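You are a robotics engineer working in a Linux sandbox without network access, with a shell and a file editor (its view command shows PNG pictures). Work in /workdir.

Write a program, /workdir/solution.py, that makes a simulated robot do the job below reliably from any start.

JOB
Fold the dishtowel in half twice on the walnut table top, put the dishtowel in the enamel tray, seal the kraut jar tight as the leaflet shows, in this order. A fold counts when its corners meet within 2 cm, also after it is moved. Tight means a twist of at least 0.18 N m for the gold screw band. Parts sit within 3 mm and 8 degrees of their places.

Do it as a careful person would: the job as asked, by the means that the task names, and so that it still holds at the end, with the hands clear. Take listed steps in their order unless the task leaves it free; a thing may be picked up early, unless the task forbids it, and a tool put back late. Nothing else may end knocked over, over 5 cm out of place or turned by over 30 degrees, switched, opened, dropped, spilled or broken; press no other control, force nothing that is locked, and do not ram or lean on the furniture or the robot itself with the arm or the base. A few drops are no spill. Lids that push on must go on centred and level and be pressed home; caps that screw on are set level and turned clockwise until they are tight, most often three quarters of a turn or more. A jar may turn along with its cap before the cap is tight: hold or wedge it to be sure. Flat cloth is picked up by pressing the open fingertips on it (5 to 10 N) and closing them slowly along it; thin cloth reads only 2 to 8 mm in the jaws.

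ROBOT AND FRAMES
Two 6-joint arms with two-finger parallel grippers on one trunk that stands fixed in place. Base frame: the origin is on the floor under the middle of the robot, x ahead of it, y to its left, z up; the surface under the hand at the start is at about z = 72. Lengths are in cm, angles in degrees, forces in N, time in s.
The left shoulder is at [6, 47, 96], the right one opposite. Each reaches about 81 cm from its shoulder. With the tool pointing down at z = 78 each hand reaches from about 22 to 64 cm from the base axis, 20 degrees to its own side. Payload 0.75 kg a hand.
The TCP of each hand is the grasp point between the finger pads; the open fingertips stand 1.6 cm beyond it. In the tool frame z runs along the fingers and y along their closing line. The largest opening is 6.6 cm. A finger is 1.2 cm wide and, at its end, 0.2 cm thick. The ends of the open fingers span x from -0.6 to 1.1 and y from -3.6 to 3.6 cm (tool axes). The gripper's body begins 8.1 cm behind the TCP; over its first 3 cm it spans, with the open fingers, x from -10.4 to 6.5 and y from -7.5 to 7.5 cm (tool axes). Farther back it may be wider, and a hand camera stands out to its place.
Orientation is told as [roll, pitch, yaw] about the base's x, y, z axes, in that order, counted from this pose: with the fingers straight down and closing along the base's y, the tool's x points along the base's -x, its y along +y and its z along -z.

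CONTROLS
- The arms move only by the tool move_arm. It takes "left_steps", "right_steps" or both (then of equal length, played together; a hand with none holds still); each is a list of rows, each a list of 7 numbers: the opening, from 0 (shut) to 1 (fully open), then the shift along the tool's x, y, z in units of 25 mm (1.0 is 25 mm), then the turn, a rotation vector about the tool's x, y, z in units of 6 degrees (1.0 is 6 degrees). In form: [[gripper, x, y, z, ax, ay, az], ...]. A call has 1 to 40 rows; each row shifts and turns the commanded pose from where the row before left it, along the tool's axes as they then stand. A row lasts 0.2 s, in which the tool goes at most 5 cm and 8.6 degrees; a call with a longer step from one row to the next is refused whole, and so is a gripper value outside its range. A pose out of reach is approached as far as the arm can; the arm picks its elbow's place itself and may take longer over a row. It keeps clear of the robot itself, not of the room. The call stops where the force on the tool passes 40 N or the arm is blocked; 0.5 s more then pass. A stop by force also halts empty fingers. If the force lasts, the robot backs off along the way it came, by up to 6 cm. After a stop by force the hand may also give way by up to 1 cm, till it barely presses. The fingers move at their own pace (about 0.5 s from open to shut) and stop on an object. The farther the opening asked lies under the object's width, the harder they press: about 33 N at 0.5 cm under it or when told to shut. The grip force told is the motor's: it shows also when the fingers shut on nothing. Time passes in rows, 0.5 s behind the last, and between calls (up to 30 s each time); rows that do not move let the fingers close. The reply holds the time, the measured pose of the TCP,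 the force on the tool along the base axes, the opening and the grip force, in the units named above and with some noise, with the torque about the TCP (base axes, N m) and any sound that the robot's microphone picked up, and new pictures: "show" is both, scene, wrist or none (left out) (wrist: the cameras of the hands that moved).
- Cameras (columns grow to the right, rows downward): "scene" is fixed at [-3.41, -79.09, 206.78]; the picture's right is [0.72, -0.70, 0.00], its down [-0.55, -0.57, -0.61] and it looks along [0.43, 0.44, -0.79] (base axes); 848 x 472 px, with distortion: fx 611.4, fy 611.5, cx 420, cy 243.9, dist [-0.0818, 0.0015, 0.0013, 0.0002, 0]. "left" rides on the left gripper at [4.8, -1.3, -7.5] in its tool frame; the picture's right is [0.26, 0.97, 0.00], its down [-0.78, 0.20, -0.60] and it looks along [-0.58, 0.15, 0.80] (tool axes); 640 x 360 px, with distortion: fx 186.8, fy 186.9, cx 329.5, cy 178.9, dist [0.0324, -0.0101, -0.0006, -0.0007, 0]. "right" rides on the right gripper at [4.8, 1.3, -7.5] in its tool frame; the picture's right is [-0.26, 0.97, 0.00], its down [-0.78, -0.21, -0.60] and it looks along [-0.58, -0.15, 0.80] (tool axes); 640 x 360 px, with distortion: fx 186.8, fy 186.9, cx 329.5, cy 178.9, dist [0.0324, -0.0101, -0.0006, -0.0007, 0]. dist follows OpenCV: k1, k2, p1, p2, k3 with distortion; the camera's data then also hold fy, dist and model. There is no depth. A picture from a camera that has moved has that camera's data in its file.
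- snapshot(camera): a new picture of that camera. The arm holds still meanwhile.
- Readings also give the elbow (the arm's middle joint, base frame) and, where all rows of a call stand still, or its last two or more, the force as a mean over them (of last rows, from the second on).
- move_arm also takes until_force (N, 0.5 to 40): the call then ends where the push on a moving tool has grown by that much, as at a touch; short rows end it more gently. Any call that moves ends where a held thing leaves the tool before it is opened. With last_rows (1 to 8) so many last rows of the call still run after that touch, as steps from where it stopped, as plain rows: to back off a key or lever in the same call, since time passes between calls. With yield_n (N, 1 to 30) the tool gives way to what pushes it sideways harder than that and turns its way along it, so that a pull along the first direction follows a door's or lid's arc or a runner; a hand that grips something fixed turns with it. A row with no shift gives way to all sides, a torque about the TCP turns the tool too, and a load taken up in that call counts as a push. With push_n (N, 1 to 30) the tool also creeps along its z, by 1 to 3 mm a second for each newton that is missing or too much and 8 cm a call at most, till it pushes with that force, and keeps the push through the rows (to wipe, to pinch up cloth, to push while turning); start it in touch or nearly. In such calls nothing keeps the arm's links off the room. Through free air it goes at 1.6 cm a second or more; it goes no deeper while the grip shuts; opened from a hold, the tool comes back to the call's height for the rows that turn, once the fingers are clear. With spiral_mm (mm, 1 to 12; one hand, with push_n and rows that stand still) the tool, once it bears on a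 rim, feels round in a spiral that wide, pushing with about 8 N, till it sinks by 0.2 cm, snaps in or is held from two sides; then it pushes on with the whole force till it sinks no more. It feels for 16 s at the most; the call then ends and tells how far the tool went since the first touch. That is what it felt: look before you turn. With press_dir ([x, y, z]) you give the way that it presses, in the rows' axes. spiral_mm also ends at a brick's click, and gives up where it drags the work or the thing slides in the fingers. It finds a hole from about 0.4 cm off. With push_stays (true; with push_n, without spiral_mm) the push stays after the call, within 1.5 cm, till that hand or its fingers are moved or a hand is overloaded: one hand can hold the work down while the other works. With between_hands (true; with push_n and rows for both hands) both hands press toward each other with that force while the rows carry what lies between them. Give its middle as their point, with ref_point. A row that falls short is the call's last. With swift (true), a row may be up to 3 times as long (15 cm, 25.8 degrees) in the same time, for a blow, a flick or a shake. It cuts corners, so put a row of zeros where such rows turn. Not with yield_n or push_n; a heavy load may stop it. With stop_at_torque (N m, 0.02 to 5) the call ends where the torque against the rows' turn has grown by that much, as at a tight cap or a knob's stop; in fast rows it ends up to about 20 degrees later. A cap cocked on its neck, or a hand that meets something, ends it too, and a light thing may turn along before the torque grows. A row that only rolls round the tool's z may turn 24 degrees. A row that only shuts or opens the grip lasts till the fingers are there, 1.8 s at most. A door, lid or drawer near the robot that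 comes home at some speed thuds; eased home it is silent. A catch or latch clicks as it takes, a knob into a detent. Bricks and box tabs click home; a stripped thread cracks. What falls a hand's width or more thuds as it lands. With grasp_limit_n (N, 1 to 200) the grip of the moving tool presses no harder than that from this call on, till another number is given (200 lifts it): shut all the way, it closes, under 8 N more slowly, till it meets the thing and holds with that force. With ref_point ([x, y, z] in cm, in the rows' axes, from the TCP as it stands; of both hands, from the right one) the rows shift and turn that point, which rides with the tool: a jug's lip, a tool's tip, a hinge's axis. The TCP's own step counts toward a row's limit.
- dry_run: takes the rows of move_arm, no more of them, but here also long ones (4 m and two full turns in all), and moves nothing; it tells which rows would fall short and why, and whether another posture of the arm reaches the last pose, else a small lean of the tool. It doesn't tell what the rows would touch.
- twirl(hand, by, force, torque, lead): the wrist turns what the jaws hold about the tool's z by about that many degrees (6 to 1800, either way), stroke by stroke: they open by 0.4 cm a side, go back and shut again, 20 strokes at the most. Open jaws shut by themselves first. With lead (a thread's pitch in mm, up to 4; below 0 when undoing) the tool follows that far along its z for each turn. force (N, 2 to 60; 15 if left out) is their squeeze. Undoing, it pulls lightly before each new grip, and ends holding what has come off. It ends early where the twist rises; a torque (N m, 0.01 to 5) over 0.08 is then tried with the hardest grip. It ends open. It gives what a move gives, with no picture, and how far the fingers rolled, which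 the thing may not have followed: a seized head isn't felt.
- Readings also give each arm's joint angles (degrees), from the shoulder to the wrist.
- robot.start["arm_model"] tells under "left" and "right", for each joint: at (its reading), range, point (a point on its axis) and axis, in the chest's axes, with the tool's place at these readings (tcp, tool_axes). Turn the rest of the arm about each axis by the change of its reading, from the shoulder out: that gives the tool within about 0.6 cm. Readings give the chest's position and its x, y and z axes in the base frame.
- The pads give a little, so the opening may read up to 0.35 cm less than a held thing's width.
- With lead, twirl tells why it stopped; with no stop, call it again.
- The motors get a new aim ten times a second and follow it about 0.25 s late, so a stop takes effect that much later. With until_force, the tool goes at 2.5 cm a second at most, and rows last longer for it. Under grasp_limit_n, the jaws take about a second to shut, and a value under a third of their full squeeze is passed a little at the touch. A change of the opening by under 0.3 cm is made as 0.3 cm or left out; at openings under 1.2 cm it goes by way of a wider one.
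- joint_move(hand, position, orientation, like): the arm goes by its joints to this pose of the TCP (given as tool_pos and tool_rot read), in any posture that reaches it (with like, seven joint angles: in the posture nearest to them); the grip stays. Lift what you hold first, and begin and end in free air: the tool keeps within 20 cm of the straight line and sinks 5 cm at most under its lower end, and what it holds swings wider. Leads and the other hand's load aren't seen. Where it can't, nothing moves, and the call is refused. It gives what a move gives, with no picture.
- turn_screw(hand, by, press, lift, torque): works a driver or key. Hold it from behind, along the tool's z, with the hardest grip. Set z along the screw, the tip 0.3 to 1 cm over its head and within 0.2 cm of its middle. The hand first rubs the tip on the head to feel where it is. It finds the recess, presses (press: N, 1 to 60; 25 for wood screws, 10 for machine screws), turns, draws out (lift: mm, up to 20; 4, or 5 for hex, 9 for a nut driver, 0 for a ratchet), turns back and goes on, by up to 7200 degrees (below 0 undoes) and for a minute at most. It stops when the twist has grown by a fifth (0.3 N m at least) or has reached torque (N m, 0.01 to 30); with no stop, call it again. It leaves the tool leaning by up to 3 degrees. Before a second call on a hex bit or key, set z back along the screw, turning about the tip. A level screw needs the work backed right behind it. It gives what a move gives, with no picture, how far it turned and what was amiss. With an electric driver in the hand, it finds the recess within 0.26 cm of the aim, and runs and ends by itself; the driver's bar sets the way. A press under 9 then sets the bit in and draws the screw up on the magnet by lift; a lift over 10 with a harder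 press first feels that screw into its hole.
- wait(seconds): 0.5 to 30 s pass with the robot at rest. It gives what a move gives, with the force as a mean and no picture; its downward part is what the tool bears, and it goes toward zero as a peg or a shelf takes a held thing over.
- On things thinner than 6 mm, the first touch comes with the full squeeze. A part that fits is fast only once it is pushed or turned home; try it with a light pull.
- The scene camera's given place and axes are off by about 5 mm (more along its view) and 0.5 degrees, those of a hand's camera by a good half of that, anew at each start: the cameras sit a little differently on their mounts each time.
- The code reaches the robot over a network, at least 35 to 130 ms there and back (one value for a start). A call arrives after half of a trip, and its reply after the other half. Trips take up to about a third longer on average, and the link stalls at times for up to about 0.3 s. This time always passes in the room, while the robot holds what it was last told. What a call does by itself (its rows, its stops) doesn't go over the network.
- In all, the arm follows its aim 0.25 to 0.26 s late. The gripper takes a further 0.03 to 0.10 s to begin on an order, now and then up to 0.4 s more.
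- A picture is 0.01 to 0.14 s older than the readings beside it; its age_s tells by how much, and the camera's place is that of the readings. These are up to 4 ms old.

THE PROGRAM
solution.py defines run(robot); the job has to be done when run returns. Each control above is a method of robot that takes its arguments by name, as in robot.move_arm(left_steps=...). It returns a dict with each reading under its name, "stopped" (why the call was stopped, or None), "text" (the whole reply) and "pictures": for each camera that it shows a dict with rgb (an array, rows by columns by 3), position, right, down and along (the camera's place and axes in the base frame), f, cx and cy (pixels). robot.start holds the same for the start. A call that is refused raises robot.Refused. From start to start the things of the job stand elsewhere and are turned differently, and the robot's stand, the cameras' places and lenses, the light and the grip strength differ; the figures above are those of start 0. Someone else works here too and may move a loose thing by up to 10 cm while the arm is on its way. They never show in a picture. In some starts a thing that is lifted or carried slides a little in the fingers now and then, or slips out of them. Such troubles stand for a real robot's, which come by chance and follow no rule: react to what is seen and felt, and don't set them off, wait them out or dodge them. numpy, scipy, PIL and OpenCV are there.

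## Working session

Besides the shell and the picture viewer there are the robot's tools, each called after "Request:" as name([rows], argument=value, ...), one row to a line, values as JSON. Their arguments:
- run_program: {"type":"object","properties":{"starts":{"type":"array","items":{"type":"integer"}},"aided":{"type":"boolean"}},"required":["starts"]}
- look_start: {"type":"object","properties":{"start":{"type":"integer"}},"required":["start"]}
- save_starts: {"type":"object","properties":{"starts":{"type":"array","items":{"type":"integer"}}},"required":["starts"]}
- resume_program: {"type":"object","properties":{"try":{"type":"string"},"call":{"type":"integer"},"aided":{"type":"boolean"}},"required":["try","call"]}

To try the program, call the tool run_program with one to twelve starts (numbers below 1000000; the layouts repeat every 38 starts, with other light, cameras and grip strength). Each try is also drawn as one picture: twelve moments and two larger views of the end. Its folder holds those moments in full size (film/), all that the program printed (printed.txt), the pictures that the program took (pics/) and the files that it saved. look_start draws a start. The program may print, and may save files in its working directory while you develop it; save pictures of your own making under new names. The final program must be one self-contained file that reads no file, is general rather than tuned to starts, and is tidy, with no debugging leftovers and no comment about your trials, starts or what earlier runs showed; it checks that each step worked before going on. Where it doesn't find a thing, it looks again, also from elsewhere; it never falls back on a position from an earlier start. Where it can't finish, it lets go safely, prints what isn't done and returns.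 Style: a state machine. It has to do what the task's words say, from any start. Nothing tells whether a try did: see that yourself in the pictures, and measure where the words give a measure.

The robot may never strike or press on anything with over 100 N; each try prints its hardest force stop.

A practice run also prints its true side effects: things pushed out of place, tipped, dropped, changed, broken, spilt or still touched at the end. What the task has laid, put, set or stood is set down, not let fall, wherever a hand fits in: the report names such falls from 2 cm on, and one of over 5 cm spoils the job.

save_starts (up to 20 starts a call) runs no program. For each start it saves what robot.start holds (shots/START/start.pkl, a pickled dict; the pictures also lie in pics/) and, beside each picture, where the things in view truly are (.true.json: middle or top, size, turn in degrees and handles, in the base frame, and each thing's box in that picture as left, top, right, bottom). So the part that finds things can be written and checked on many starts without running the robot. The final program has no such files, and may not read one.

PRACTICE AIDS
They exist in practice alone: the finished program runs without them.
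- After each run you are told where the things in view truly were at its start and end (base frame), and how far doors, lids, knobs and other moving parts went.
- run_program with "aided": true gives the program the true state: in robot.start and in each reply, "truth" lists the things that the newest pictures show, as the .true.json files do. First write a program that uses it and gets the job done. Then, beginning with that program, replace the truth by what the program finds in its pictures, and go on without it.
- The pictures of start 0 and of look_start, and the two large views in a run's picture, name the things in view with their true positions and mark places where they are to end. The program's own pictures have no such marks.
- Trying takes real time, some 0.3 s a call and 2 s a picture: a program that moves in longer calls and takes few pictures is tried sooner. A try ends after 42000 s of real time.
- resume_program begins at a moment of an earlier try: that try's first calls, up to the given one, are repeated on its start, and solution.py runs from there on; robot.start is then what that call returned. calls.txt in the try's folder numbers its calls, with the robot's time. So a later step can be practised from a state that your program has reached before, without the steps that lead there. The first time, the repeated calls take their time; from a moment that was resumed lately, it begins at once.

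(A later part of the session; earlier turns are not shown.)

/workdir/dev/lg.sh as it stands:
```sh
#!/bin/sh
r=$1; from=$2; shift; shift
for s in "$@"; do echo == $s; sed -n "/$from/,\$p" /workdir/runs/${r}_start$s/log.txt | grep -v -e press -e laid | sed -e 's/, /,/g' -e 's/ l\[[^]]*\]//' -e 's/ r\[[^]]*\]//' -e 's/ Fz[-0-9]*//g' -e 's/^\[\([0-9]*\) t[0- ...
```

Request:
run_program(starts=[3,4,5,6,8,10,13,14], aided=true)

```text
start 3: the program ran to its end; ended at 79 s after 35 calls; force stops 0; side effects: none; picture: runs/019_start3/film.png
truly, at the start (base frame, cm): dishtowel middle [45.9, -0.1, 72.1], its own corners [[30.7, 20.8, 72.1], [30.7, -19.4, 72.1], [60.5, -20.4, 72.1], [60.4, 19.9, 72.1]], 100% lying open; walnut table top top [59.0, 2.0, 72.0], turned -90.0 degrees; enamel tray top [50.7, -34.0, 72.4], turned -96.0 degrees; kraut jar middle [51.0, 30.5, 77.7], turned 166.0 degrees; stoneware pickle weight middle [61.9, 26.5, 73.0], turned 3.0 degrees; orange jar gasket middle [57.7, 45.5, 74.4], turned -96.0 degrees; white airlock lid middle [37.8, 30.6, 73.0], turned 128.0 degrees; black rubber bung middle [65.6, 43.7, 72.9], turned 84.0 degrees; clear airlock chamber middle [51.9, 51.9, 74.5], turned 129.0 degrees; green airlock bell middle [69.7, 31.0, 73.5], turned -70.0 degrees; gold screw band middle [33.9, 46.8, 72.9], turned -153.0 degrees; red airlock cap middle [29.0, 31.0, 72.8], turned -39.0 degrees; airlock parts board middle [51.7, 46.2, 73.5], turned -96.0 degrees; enamel tray middle [50.7, -34.0, 73.2], turned -96.0 degrees
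truly, at the end (base frame, cm): dishtowel middle [35.8, 1.7, 72.8], its own corners [[46.8, 7.6, 72.1], [46.5, 5.0, 72.2], [47.1, 5.6, 72.4], [44.4, 6.7, 72.1]], 26% lying open; walnut table top top [59.0, 2.0, 72.0], turned -90.0 degrees; enamel tray top [50.7, -34.0, 72.4], turned -96.0 degrees; kraut jar middle [51.0, 30.5, 77.7], turned 166.0 degrees; stoneware pickle weight middle [61.9, 26.5, 73.0], turned 3.0 degrees; orange jar gasket middle [57.7, 45.5, 74.4], turned -96.0 degrees; white airlock lid middle [37.8, 30.6, 73.0], turned 128.0 degrees; black rubber bung middle [65.6, 43.7, 72.9], turned 84.0 degrees; clear airlock chamber middle [51.9, 51.9, 74.5], turned 129.0 degrees; green airlock bell middle [69.7, 31.0, 73.5], turned -70.0 degrees; gold screw band middle [33.9, 46.8, 72.9], turned -153.0 degrees; red airlock cap middle [29.0, 31.0, 72.8], turned -39.0 degrees; enamel tray middle [50.7, -34.0, 73.2], turned -96.0 degrees; airlock parts board middle [51.7, 46.2, 73.5], turned -96.0 degrees

start 4: the program ran to its end; ended at 96 s after 33 calls; force stops 0; side effects: none; picture: runs/019_start4/film.png
truly, at the start (base frame, cm): dishtowel middle [45.9, -0.1, 72.1], its own corners [[30.7, 20.8, 72.1], [30.7, -19.4, 72.1], [60.5, -20.4, 72.1], [60.4, 19.9, 72.1]], 100% lying open; walnut table top top [59.0, 2.0, 72.0], turned -90.0 degrees; enamel tray top [53.2, -38.2, 72.4], turned -89.0 degrees; kraut jar middle [56.6, 25.5, 77.7], turned -81.0 degrees; stoneware pickle weight middle [52.5, 33.8, 73.0], turned -3.0 degrees; orange jar gasket middle [54.8, 43.5, 74.4], turned -103.0 degrees; white airlock lid middle [45.5, 31.3, 73.0], turned -146.0 degrees; black rubber bung middle [62.1, 48.4, 72.9], turned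 -80.0 degrees; clear airlock chamber middle [25.9, 31.7, 74.5], turned 35.0 degrees; green airlock bell middle [66.7, 26.1, 73.5], turned 24.0 degrees; gold screw band middle [35.3, 25.6, 72.9], turned -27.0 degrees; red airlock cap middle [34.6, 40.8, 72.8], turned 49.0 degrees; airlock parts board middle [49.0, 44.8, 73.5], turned -103.0 degrees
truly, at the end (base frame, cm): dishtowel middle [35.4, -2.7, 72.8], its own corners [[46.8, -8.7, 72.1], [45.4, -7.5, 72.1], [44.9, -8.1, 72.1], [45.1, -9.0, 72.5]], 27% lying open; walnut table top top [59.0, 2.0, 72.0], turned -90.0 degrees; enamel tray top [53.2, -38.2, 72.4], turned -89.0 degrees; kraut jar middle [56.6, 25.5, 77.7], turned -81.0 degrees; stoneware pickle weight middle [52.5, 33.8, 73.0], turned -3.0 degrees; orange jar gasket middle [54.8, 43.5, 74.4], turned -103.0 degrees; white airlock lid middle [45.5, 31.3, 73.0], turned -146.0 degrees; black rubber bung middle [62.1, 48.4, 72.9], turned -80.0 degrees; clear airlock chamber middle [25.9, 31.7, 74.5], turned 35.0 degrees; green airlock bell middle [66.7, 26.1, 73.5], turned 24.0 degrees; gold screw band middle [35.3, 25.6, 72.9], turned -27.0 degrees; red airlock cap middle [34.6, 40.8, 72.8], turned 49.0 degrees; airlock parts board middle [49.0, 44.8, 73.5], turned -103.0 degrees; enamel tray middle [53.2, -38.2, 73.2], turned -89.0 degrees

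start 5: the program ran to its end; ended at 79 s after 34 calls; force stops 0; side effects: none; picture: runs/019_start5/film.png
truly, at the start (base frame, cm): dishtowel middle [44.2, -0.2, 72.1], its own corners [[28.0, 20.0, 72.1], [29.8, -20.1, 72.1], [59.5, -19.8, 72.1], [57.7, 20.4, 72.1]], 100% lying open; walnut table top top [59.0, 2.0, 72.0], turned -90.0 degrees; kraut jar middle [52.9, 33.0, 77.7], turned -90.0 degrees; stoneware pickle weight middle [45.3, 54.7, 73.0], turned -55.0 degrees; orange jar gasket middle [56.5, 43.0, 74.4], turned -90.0 degrees; white airlock lid middle [66.5, 47.4, 73.0], turned -114.0 degrees; black rubber bung middle [51.9, 49.0, 72.9], turned -23.0 degrees; clear airlock chamber middle [37.5, 26.7, 74.5], turned 41.0 degrees; green airlock bell middle [72.1, 30.7, 73.5], turned 37.0 degrees; gold screw band middle [28.6, 36.0, 72.9], turned 167.0 degrees; red airlock cap middle [40.9, 24.5, 72.8], turned 122.0 degrees; airlock parts board middle [50.5, 43.0, 73.5], turned -90.0 degrees; kraut jar leaflet middle [75.6, -0.2, 85.3], turned -83.0 degrees
truly, at the end (base frame, cm): dishtowel middle [36.7, -1.4, 72.9], its own corners [[45.5, 11.7, 72.2], [44.7, 0.9, 72.2], [42.5, -14.0, 72.1], [42.7, -13.2, 72.3]], 34% lying open; walnut table top top [59.0, 2.0, 72.0], turned -90.0 degrees; enamel tray top [56.0, -38.0, 72.4], turned -95.0 degrees; kraut jar middle [52.9, 33.0, 77.7], turned -90.0 degrees; stoneware pickle weight middle [45.3, 54.7, 73.0], turned -55.0 degrees; orange jar gasket middle [56.5, 43.0, 74.4], turned -90.0 degrees; white airlock lid middle [66.5, 47.4, 73.0], turned -114.0 degrees; black rubber bung middle [51.9, 49.0, 72.9], turned -23.0 degrees; clear airlock chamber middle [37.5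, 26.7, 74.5], turned 41.0 degrees; green airlock bell middle [72.1, 30.7, 73.5], turned 37.0 degrees; gold screw band middle [28.6, 36.0, 72.9], turned 167.0 degrees; red airlock cap middle [40.9, 24.5, 72.8], turned 122.0 degrees; airlock parts board middle [50.5, 43.0, 73.5], turned -90.0 degrees; enamel tray middle [56.0, -38.0, 73.2], turned -95.0 degrees

start 6: the program ran to its end; ended at 85 s after 35 calls; force stops 0; side effects: none; picture: runs/019_start6/film.png
truly, at the start (base frame, cm): dishtowel middle [46.9, -5.9, 72.1], its own corners [[30.7, 14.3, 72.1], [32.5, -25.8, 72.1], [62.2, -25.6, 72.1], [60.4, 14.6, 72.1]], 100% lying open; walnut table top top [59.0, -3.0, 72.0], turned -90.0 degrees; enamel tray top [43.9, -43.5, 72.4], turned -79.0 degrees; kraut jar middle [60.3, 21.4, 77.7], turned -77.0 degrees; stoneware pickle weight middle [38.5, 21.3, 73.0], turned -180.0 degrees; orange jar gasket middle [56.0, 38.3, 74.4], turned -87.0 degrees; white airlock lid middle [49.0, 20.5, 73.0], turned -34.0 degrees; black rubber bung middle [44.9, 28.9, 72.9], turned 150.0 degrees; clear airlock chamber middle [33.4, 28.0, 74.5], turned -162.0 degrees; green airlock bell middle [51.1, 46.0, 73.5], turned 124.0 degrees; gold screw band middle [31.7, 35.8, 72.9], turned 151.0 degrees; red airlock cap middle [64.4, 34.2, 72.8], turned 137.0 degrees; airlock parts board middle [50.0, 38.0, 73.5], turned -87.0 degrees
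truly, at the end (base frame, cm): dishtowel middle [36.4, -4.2, 72.7], its own corners [[49.2, -6.0, 72.1], [47.4, -5.1, 72.1], [45.3, -10.9, 72.1], [45.7, -13.1, 72.1]], 31% lying open; walnut table top top [59.0, -3.0, 72.0], turned -90.0 degrees; enamel tray top [43.9, -43.5, 72.4], turned -79.0 degrees; kraut jar middle [60.3, 21.4, 77.7], turned -77.0 degrees; stoneware pickle weight middle [38.5, 21.3, 73.0], turned -180.0 degrees; orange jar gasket middle [56.0, 38.3, 74.4], turned -87.0 degrees; white airlock lid middle [49.0, 20.5, 73.0], turned -34.0 degrees; black rubber bung middle [44.9, 28.9, 72.9], turned 150.0 degrees; clear airlock chamber middle [33.4, 28.0, 74.5], turned -162.0 degrees; green airlock bell middle [51.1, 46.0, 73.5], turned 124.0 degrees; gold screw band middle [31.7, 35.8, 72.9], turned 151.0 degrees; red airlock cap middle [64.4, 34.2, 72.8], turned 137.0 degrees; airlock parts board middle [50.0, 38.0, 73.5], turned -87.0 degrees; enamel tray middle [43.9, -43.5, 73.2], turned -79.0 degrees

start 8: the program ran to its end; ended at 54 s after 28 calls; force stops 0; side effects: none; picture: runs/019_start8/film.png
truly, at the start (base frame, cm): dishtowel middle [49.3, -11.0, 72.1], its own corners [[34.2, 10.0, 72.1], [34.0, -30.2, 72.1], [63.7, -31.4, 72.1], [63.9, 8.9, 72.1]], 100% lying open; walnut table top top [59.0, -8.0, 72.0], turned -90.0 degrees; enamel tray top [54.5, -47.2, 72.4], turned -83.0 degrees; kraut jar middle [61.6, 20.3, 77.7], turned -163.0 degrees; stoneware pickle weight middle [46.2, 12.3, 73.0], turned 179.0 degrees; orange jar gasket middle [55.8, 32.6, 74.4], turned -105.0 degrees; white airlock lid middle [42.7, 21.4, 73.0], turned 8.0 degrees; black rubber bung middle [63.4, 37.8, 72.9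], turned -95.0 degrees; clear airlock chamber middle [50.7, 22.5, 74.5], turned -55.0 degrees; green airlock bell middle [37.1, 28.3, 73.5], turned 4.0 degrees; gold screw band middle [31.1, 16.8, 72.9], turned 168.0 degrees; red airlock cap middle [28.7, 33.8, 72.8], turned 116.0 degrees; airlock parts board middle [50.0, 34.1, 73.5], turned -105.0 degrees
truly, at the end (base frame, cm): dishtowel middle [37.3, -13.5, 72.2], its own corners [[48.2, 5.6, 72.1], [39.1, -33.6, 72.1], [38.7, -34.6, 72.2], [47.9, 3.9, 72.3]], 52% lying open; walnut table top top [59.0, -8.0, 72.0], turned -90.0 degrees; enamel tray top [54.5, -47.2, 72.4], turned -83.0 degrees; kraut jar middle [61.6, 20.3, 77.7], turned -163.0 degrees; stoneware pickle weight middle [46.2, 12.3, 73.0], turned 179.0 degrees; orange jar gasket middle [55.8, 32.6, 74.4], turned -105.0 degrees; white airlock lid middle [42.7, 21.4, 73.0], turned 8.0 degrees; black rubber bung middle [63.4, 37.8, 72.9], turned -95.0 degrees; clear airlock chamber middle [50.7, 22.5, 74.5], turned -55.0 degrees; green airlock bell middle [37.1, 28.3, 73.5], turned 4.0 degrees; gold screw band middle [31.1, 16.8, 72.9], turned 168.0 degrees; red airlock cap middle [28.7, 33.8, 72.8], turned 116.0 degrees; airlock parts board middle [50.0, 34.1, 73.5], turned -105.0 degrees; enamel tray middle [54.5, -47.2, 73.2], turned -83.0 degrees

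start 10: the program ran to its end; ended at 0 s after 1 calls; force stops 0; side effects: none; picture: runs/019_start10/film.png
truly, at the start (base frame, cm): dishtowel middle [45.9, -10.1, 72.1], its own corners [[30.7, 10.8, 72.1], [30.7, -29.4, 72.1], [60.5, -30.4, 72.1], [60.4, 9.9, 72.1]], 100% lying open; walnut table top top [59.0, -8.0, 72.0], turned -90.0 degrees; enamel tray top [50.4, -49.0, 72.4], turned -66.0 degrees; kraut jar middle [44.1, 16.7, 77.7], turned -30.0 degrees; stoneware pickle weight middle [53.8, 22.5, 73.0], turned 139.0 degrees; orange jar gasket middle [59.9, 33.3, 74.4], turned -89.0 degrees; white airlock lid middle [26.7, 32.0, 73.0], turned 91.0 degrees; black rubber bung middle [58.6, 40.2, 72.9], turned 90.0 degrees; clear airlock chamber middle [39.6, 26.2, 74.5], turned -128.0 degrees; green airlock bell middle [62.0, 44.8, 73.5], turned 84.0 degrees; gold screw band middle [31.3, 17.8, 72.9], turned 173.0 degrees; red airlock cap middle [35.8, 36.4, 72.8], turned -174.0 degrees; airlock parts board middle [53.9, 33.2, 73.5], turned -89.0 degrees
truly, at the end (base frame, cm): dishtowel middle [45.9, -10.1, 72.1], its own corners [[30.7, 10.8, 72.1], [30.7, -29.4, 72.1], [60.5, -30.4, 72.1], [60.4, 9.9, 72.1]], 100% lying open; walnut table top top [59.0, -8.0, 72.0], turned -90.0 degrees; enamel tray top [50.4, -49.0, 72.4], turned -66.0 degrees; kraut jar middle [44.1, 16.7, 77.7], turned -30.0 degrees; stoneware pickle weight middle [53.8, 22.5, 73.0], turned 139.0 degrees; orange jar gasket middle [59.9, 33.3, 74.4], turned -89.0 degrees; white airlock lid middle [26.7, 32.0, 73.0], turned 91.0 degrees; black rubber bung middle [58.6, 40.2, 72.9], turned 90.0 degrees; clear airlock chamber middle [39.6, 26.2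, 74.5], turned -128.0 degrees; green airlock bell middle [62.0, 44.8, 73.5], turned 84.0 degrees; gold screw band middle [31.3, 17.8, 72.9], turned 173.0 degrees; red airlock cap middle [35.8, 36.4, 72.8], turned -174.0 degrees; airlock parts board middle [53.9, 33.2, 73.5], turned -89.0 degrees
Traceback (most recent call last):
  File "solution.py", line 572, in run
    try: experiment(TAP)
         ~~~~~~~~~~^^^^^
  File "solution.py", line 675, in experiment
    if fold1(rig) is None: return
       ~~~~~^^^^^
  File "solution.py", line 631, in fold1
    else: raise Trouble('no reach')
          ^^^^^^^^^^^^^^^^^^^^^^^^^
<run_path>.Trouble: no reach

start 13: the program ran to its end; ended at 77 s after 32 calls; force stops 0; side effects: none; picture: runs/019_start13/film.png
truly, at the start (base frame, cm): dishtowel middle [41.0, -5.1, 72.1], its own corners [[25.7, 15.8, 72.1], [25.8, -24.4, 72.1], [55.5, -25.4, 72.1], [55.4, 14.9, 72.1]], 100% lying open; walnut table top top [54.0, -3.0, 72.0], turned -90.0 degrees; kraut jar middle [50.3, 21.0, 77.7], turned -96.0 degrees; stoneware pickle weight middle [53.9, 29.7, 73.0], turned -98.0 degrees; orange jar gasket middle [62.3, 44.4, 74.4], turned -69.0 degrees; white airlock lid middle [38.5, 21.5, 73.0], turned -90.0 degrees; black rubber bung middle [42.5, 16.4, 72.9], turned 11.0 degrees; clear airlock chamber middle [36.3, 45.3, 74.5], turned -61.0 degrees; green airlock bell middle [23.6, 38.3, 73.5], turned -63.0 degrees; gold screw band middle [28.8, 21.1, 72.9], turned -162.0 degrees; red airlock cap middle [37.4, 34.6, 72.8], turned -117.0 degrees; airlock parts board middle [56.7, 42.3, 73.5], turned -69.0 degrees
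truly, at the end (base frame, cm): dishtowel middle [33.7, -7.4, 72.8], its own corners [[45.0, -13.3, 72.3], [43.9, -12.4, 72.2], [42.9, -12.8, 72.1], [43.2, -13.7, 72.6]], 26% lying open; walnut table top top [54.0, -3.0, 72.0], turned -90.0 degrees; enamel tray top [46.4, -44.2, 72.4], turned -101.0 degrees; kraut jar middle [50.3, 21.0, 77.7], turned -96.0 degrees; stoneware pickle weight middle [53.9, 29.7, 73.0], turned -98.0 degrees; orange jar gasket middle [62.3, 44.4, 74.4], turned -69.0 degrees; white airlock lid middle [38.5, 21.5, 73.0], turned -90.0 degrees; black rubber bung middle [42.5, 16.4, 72.9], turned 11.0 degrees; clear airlock chamber middle [36.3, 45.3, 74.5], turned -61.0 degrees; green airlock bell middle [23.6, 38.3, 73.5], turned -63.0 degrees; gold screw band middle [28.8, 21.1, 72.9], turned -162.0 degrees; red airlock cap middle [37.4, 34.6, 72.8], turned -117.0 degrees; enamel tray middle [46.4, -44.2, 73.2], turned -101.0 degrees; airlock parts board middle [56.7, 42.3, 73.5], turned -69.0 degrees

start 14: the program ran to its end; ended at 87 s after 35 calls; force stops 0; side effects: none; picture: runs/019_start14/film.png
truly, at the start (base frame, cm): dishtowel middle [47.4, -1.5, 72.1], its own corners [[32.1, 19.4, 72.1], [32.1, -20.8, 72.1], [61.8, -21.8, 72.1], [61.8, 18.4, 72.1]], 100% lying open; walnut table top top [59.0, 2.0, 72.0], turned -90.0 degrees; enamel tray top [54.0, -38.2, 72.4], turned -117.0 degrees; kraut jar middle [50.1, 29.1, 77.7], turned -71.0 degrees; stoneware pickle weight middle [67.7, 33.8, 73.0], turned -110.0 degrees; orange jar gasket middle [56.5, 43.0, 74.4], turned -90.0 degrees; white airlock lid middle [60.8, 32.5, 73.0], turned 98.0 degrees; black rubber bung middle [62.9, 40.4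, 72.9], turned -159.0 degrees; clear airlock chamber middle [26.3, 29.6, 74.5], turned 118.0 degrees; green airlock bell middle [36.7, 33.7, 73.5], turned 156.0 degrees; gold screw band middle [55.5, 55.7, 72.9], turned -122.0 degrees; red airlock cap middle [37.7, 24.5, 72.8], turned -49.0 degrees; airlock parts board middle [50.5, 43.0, 73.5], turned -90.0 degrees
truly, at the end (base frame, cm): dishtowel middle [36.8, -3.2, 72.6], its own corners [[48.5, -6.6, 72.2], [47.7, -5.9, 72.1], [46.2, -8.1, 72.1], [47.0, -9.5, 72.1]], 28% lying open; walnut table top top [59.0, 2.0, 72.0], turned -90.0 degrees; enamel tray top [54.0, -38.2, 72.4], turned -117.0 degrees; kraut jar middle [50.1, 29.1, 77.7], turned -71.0 degrees; stoneware pickle weight middle [67.7, 33.8, 73.0], turned -110.0 degrees; orange jar gasket middle [56.5, 43.0, 74.4], turned -90.0 degrees; white airlock lid middle [60.8, 32.5, 73.0], turned 98.0 degrees; black rubber bung middle [62.9, 40.4, 72.9], turned -159.0 degrees; clear airlock chamber middle [26.3, 29.6, 74.5], turned 118.0 degrees; green airlock bell middle [36.7, 33.7, 73.5], turned 156.0 degrees; gold screw band middle [55.5, 55.7, 72.9], turned -122.0 degrees; red airlock cap middle [37.7, 24.5, 72.8], turned -49.0 degrees; airlock parts board middle [50.5, 43.0, 73.5], turned -90.0 degrees; enamel tray middle [54.0, -38.2, 73.2], turned -117.0 degrees
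```

```bash
cd /workdir && dev/lg.sh 019 high 3 13 5 4 6 10 8 14 | grep -v -e ' mid ' -e opened
```

```text
== 3
10 high w0.24 w0.19 | [[49.3,20.9,73.9 ; 49.0,-19.1,74.1 ; 49.6,-20.2,74.1 ; 51.1,19.3,74.3]] 88.8
14 end1 w6.59 w6.59 | [[42.3,21.1 ; 42.1,-19.1 ; 42.2,-20.1,72.3 ; 42.3,19.8,72.3]] 73.9
14 [40.2 41.2  1.   1.3 38.9 39.9]
14 fold2 G1 left [30.23  0.47 72.2 ] [40.93  0.43 72.2 ] [True,True]
20    STOP stopped in row 3 (left hand): the held thing left the tool; the commanded pose is now the measured one
23 lift w0.22 w0.37 | [[42.1,17.0 ; 40.7,-16.9 ; 43.0,-14.5 ; 42.2,15.0,72.3]] 78.5
28 regrip w0.38 w0.22 | [[43.2,15.7 ; 41.2,-16.1 ; 43.4,-13.6 ; 43.1,14.2,72.3]] 79.2
28 carry 90 [-1.  0.  0.] [30.  4.  0.] 15
30 high w0.38 w0.22 | [[55.0,8.5,73.8 ; 56.1,5.7,74.5 ; 57.1,5.8,74.9 ; 54.0,7.6,74.9]] 94.8
34 end2 w6.56 w6.59 | [[46.8,7.6 ; 46.5,5.0 ; 47.1,5.6,72.4 ; 44.4,6.7]] 76.4
34 [2.6 2.  0.8 2.6 2.7 2.9]
== 13
9 high w0.21 w0.21 | [[49.2,15.7,74.0 ; 50.2,-23.8,73.7 ; 50.8,-25.3,74.2 ; 51.9,14.4,74.6]] 88.5
13 end1 w6.59 w6.59 | [[41.9,15.8 ; 41.7,-24.3 ; 41.9,-25.4,72.3 ; 42.0,14.5]] 73.9
13 [40.1 41.2  1.1  1.3 38.8 39.9]
13 fold2 G1 right [29.88 -4.81 72.17] [40.58 -4.85 72.17] [True,True]
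17    STOP stopped in row 3 (right hand): the held thing left the tool; the commanded pose is now the measured one
20 lift w0.21 w0.34 | [[41.3,12.5 ; 41.2,-21.6 ; 43.8,-20.2 ; 41.6,10.6]] 79.6
25 regrip w0.21 w0.38 | [[41.9,11.2 ; 41.5,-20.9 ; 44.0,-19.4 ; 42.2,9.3]] 78.5
25 carry -90 [-1.  0. -0.] [28. -8.  0.] 15
27 high w0.21 w0.36 | [[53.3,-13.2,73.6 ; 51.2,-13.2,74.2 ; 51.1,-12.7,74.6 ; 53.4,-13.7,75.9]] 94.9
31 end2 w6.59 w6.59 | [[45.0,-13.3,72.3 ; 43.9,-12.4 ; 42.9,-12.8 ; 43.2,-13.7,72.6]] 76.2
31 [1.4 2.2 1.1 1.8 1.5 0.9]
== 5
10 high w0.2 w0.18 | [[50.9,20.9,73.7 ; 43.8,-13.9,74.3 ; 50.5,-21.4,75.5 ; 52.3,18.5,73.8]] 88.2
14 end1 w6.6 w6.6 | [[42.3,21.0 ; 41.4,-18.5 ; 42.8,-20.9 ; 42.8,18.8]] 73.8
14 [39.5 41.9  2.8  2.3 37.3 39.7]
14 fold2 G1 right [30.33  0.24 72.12] [41.03  0.11 72.12] [True,False]
19    STOP stopped in row 2 (left hand): the held thing left the tool; the commanded pose is now the measured one
22 lift w0.2 w1.0 | [[41.4,18.4 ; 41.7,-16.3 ; 42.0,-17.5,72.3 ; 41.9,16.5]] 78.2
27 regrip w0.2 w0.28 | [[42.3,17.5 ; 42.1,-15.8 ; 43.0,-16.1,72.3 ; 43.5,14.1]] 78.5
27 carry -90 [-1.    0.01 -0.  ] [28. -6.  0.] 15
28    STOP stopped in row 8 (left hand): the arm was blocked (arm near the other arm); the commanded pose is now the measured one
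29 high w0.22 w0.24 | [[48.0,6.7 ; 48.2,1.1 ; 51.6,-12.4,74.7 ; 53.1,-11.2,76.3]] 94.5
33 end2 w6.56 w6.56 | [[45.5,11.7 ; 44.7,0.9 ; 42.5,-14.0 ; 42.7,-13.2,72.3]] 75.9
33 [10.8 25.9 15.1 25.1 14.2  0.8]
== 4
10 high w0.23 w0.21 | [[48.7,20.6,74.0 ; 49.6,-18.8,73.7 ; 50.3,-20.5,74.2 ; 51.6,19.1,74.3]] 88.6
14 end1 w6.55 w6.59 | [[42.4,20.6 ; 42.2,-19.3 ; 42.2,-20.6 ; 42.6,19.3]] 73.9
14 [39.9 41.2  1.3  1.3 38.6 39.9]
14 fold2 G2 right [30.35  0.09 72.15] [41.05  0.01 72.15] [True,False]
18    STOP stopped in row 2 (left hand): the held thing left the tool; the commanded pose is now the measured one
21 lift w0.29 w1.03 | [[41.3,17.7 ; 40.9,-16.9 ; 41.0,-17.7,72.3 ; 41.5,16.0]] 78.4
26 regrip w0.68 w0.34 | [[41.5,16.2 ; 41.7,-15.7 ; 42.3,-16.0,72.3 ; 41.8,14.3]] 78.8
26 carry -90 [-1.    0.01 -0.  ] [30. -4.  0.] 15
28 high w0.29 w0.3 | [[55.1,-6.8 ; 54.9,-6.9,72.6 ; 54.4,-7.4,73.3 ; 56.4,-7.5,74.3]] 94.4
32 end2 w6.57 w6.59 | [[46.8,-8.7 ; 45.4,-7.5 ; 44.9,-8.1 ; 45.1,-9.0,72.5]] 75.2
32 [1.8 2.  0.8 1.7 1.5 0.9]
== 6
10 high w0.2 w0.2 | [[48.5,14.9,74.5 ; 49.6,-24.8,73.7 ; 50.5,-26.2,74.1 ; 51.9,13.0,74.4]] 88.8
14 end1 w6.6 w6.58 | [[41.2,15.5 ; 42.8,-24.7 ; 42.9,-26.1 ; 43.0,13.7]] 74.1
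14 [40.2 41.6  1.4  2.5 38.4 39.8]
14 fold2 G2 right [30.48 -5.62 72.12] [41.18 -5.42 72.12] [True,True]
20    STOP stopped in row 3 (right hand): the held thing left the tool; the commanded pose is now the measured one
23 lift w0.57 w0.9 | [[40.0,12.1 ; 42.6,-21.7 ; 43.2,-22.6,72.3 ; 41.8,10.4]] 78.4
28 regrip w0.35 w0.9 | [[40.1,11.3 ; 41.8,-20.6 ; 42.3,-21.6,72.3 ; 42.0,9.5]] 78.9
28 carry -90 [-1.   -0.02  0.  ] [30. -6.  0.] 15
30 high w0.35 w0.85 | [[53.6,-5.2 ; 53.7,-5.1,72.5 ; 53.2,-11.1,74.3 ; 56.0,-13.3,76.3]] 94.5
34 end2 w6.6 w6.6 | [[49.2,-6.0 ; 47.4,-5.1 ; 45.3,-10.9 ; 45.7,-13.1]] 76.5
34 [2.  6.3 6.2 7.9 8.2 2.2]
== 10
== 8
10 high w0.19 w0.2 | [[56.6,3.4,73.3 ; 47.2,-35.0,73.3 ; 48.1,-36.7,73.9 ; 58.0,1.3,73.7]] 88.1
14 end1 w6.56 w6.56 | [[48.7,5.3 ; 40.4,-33.9 ; 40.2,-35.0,72.3 ; 48.6,3.8,72.3]] 73.9
14 [40.1 41.2  1.1  1.5 38.6 39.7]
14 fold2 G3 right [ 32.74 -12.44  72.2 ] [ 43.2  -14.68  72.2 ] [False,True]
19    SHORT left hand  row 1 (row 1: joint 2 at its end (1 is at the shoulder); short by 1.0 cm and 1.0 degrees)
21    SHORT left hand  row 1 (row 1: joint 2 at its end (1 is at the shoulder); short by 0.8 cm and 0.0 degrees)
21 missed ['left']
23    SHORT left hand  row 1 (row 1: joint 2 at its end (1 is at the shoulder); short by 0.7 cm and 1.0 degrees)
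25    SHORT left hand  row 1 (row 1: joint 2 at its end (1 is at the shoulder); short by 1.2 cm and 1.0 degrees)
25 missed ['left']
27 lift w6.27 | [[48.2,5.6 ; 39.1,-33.6 ; 38.7,-34.6 ; 47.9,3.9,72.3]] 74.0
== 14
10 high w0.25 w0.22 | [[49.7,19.4,74.8 ; 50.7,-20.2,73.9 ; 51.6,-21.8,74.4 ; 52.6,17.9,74.8]] 89.3
14 end1 w6.59 w6.59 | [[43.1,19.5 ; 43.2,-20.6 ; 43.2,-22.0 ; 43.8,18.0]] 73.8
14 [40.1 41.5  1.4  1.7 38.6 40. ]
14 fold2 G3 right [31.33 -1.2  72.15] [42.03 -1.27 72.15] [True,True]
23 lift w0.29 | [[39.6,17.4 ; 39.9,-18.5 ; 39.6,-19.9 ; 40.5,15.5]] 78.9
28 regrip w0.32 w0.25 | [[39.8,16.5 ; 38.9,-16.8 ; 39.8,-16.9,72.3 ; 40.6,14.6]] 78.7
28 carry -90 [-1.    0.01 -0.  ] [30. -6.  0.] 15
30 high w0.32 w0.25 | [[56.0,-5.5,73.9 ; 55.0,-5.5,73.9 ; 54.7,-7.1,74.7 ; 58.0,-6.2,75.7]] 96.1
34 end2 w6.59 w6.59 | [[48.5,-6.6 ; 47.7,-5.9 ; 46.2,-8.1 ; 47.0,-9.5]] 74.9
34 [1.1 2.7 2.7 3.3 3.7 1.6]
```

```bash
cd /workdir && ls && wc -l src/*.py dev/*.py && cat mk.sh
```

```text
dev
mk.sh
ov.py
ov.txt
ov2.py
pics
runs
shots
solution.py
src
start0
v
  267 src/a_base.py
  163 src/b_view.py
  103 src/c_rig.py
   18 dev/a3.py
   72 dev/cl.py
   13 dev/cm.py
   16 dev/e1.py
   26 dev/e2.py
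   30 dev/e3.py
   28 dev/e4.py
   40 dev/e5.py
   16 dev/e6.py
   26 dev/fr.py
   16 dev/fr2.py
   10 dev/fr3.py
   89 dev/geo.py
   43 dev/harness.py
   22 dev/kin.py
   17 dev/loc0.py
   14 dev/mont.py
   17 dev/pl.py
   29 dev/reg.py
   79 dev/sfm.py
    4 dev/src.py
   14 dev/tcal.py
   18 dev/tcal2.py
   48 dev/vis0.py
   11 dev/x1.py
   16 dev/x2.py
   21 dev/x3.py
   19 dev/x4.py
   24 dev/x5.py
   29 dev/x6.py
   19 dev/x7.py
   71 dev/xlib.py
 1448 total
#!/bin/sh
# usage: mk.sh DEVFILE...
cd /workdir; (cat src/[a-y]_*.py; cat dev/harness.py; for f in "$@"; do cat dev/$f.py; done) > solution.py; python -c "import solution"
```

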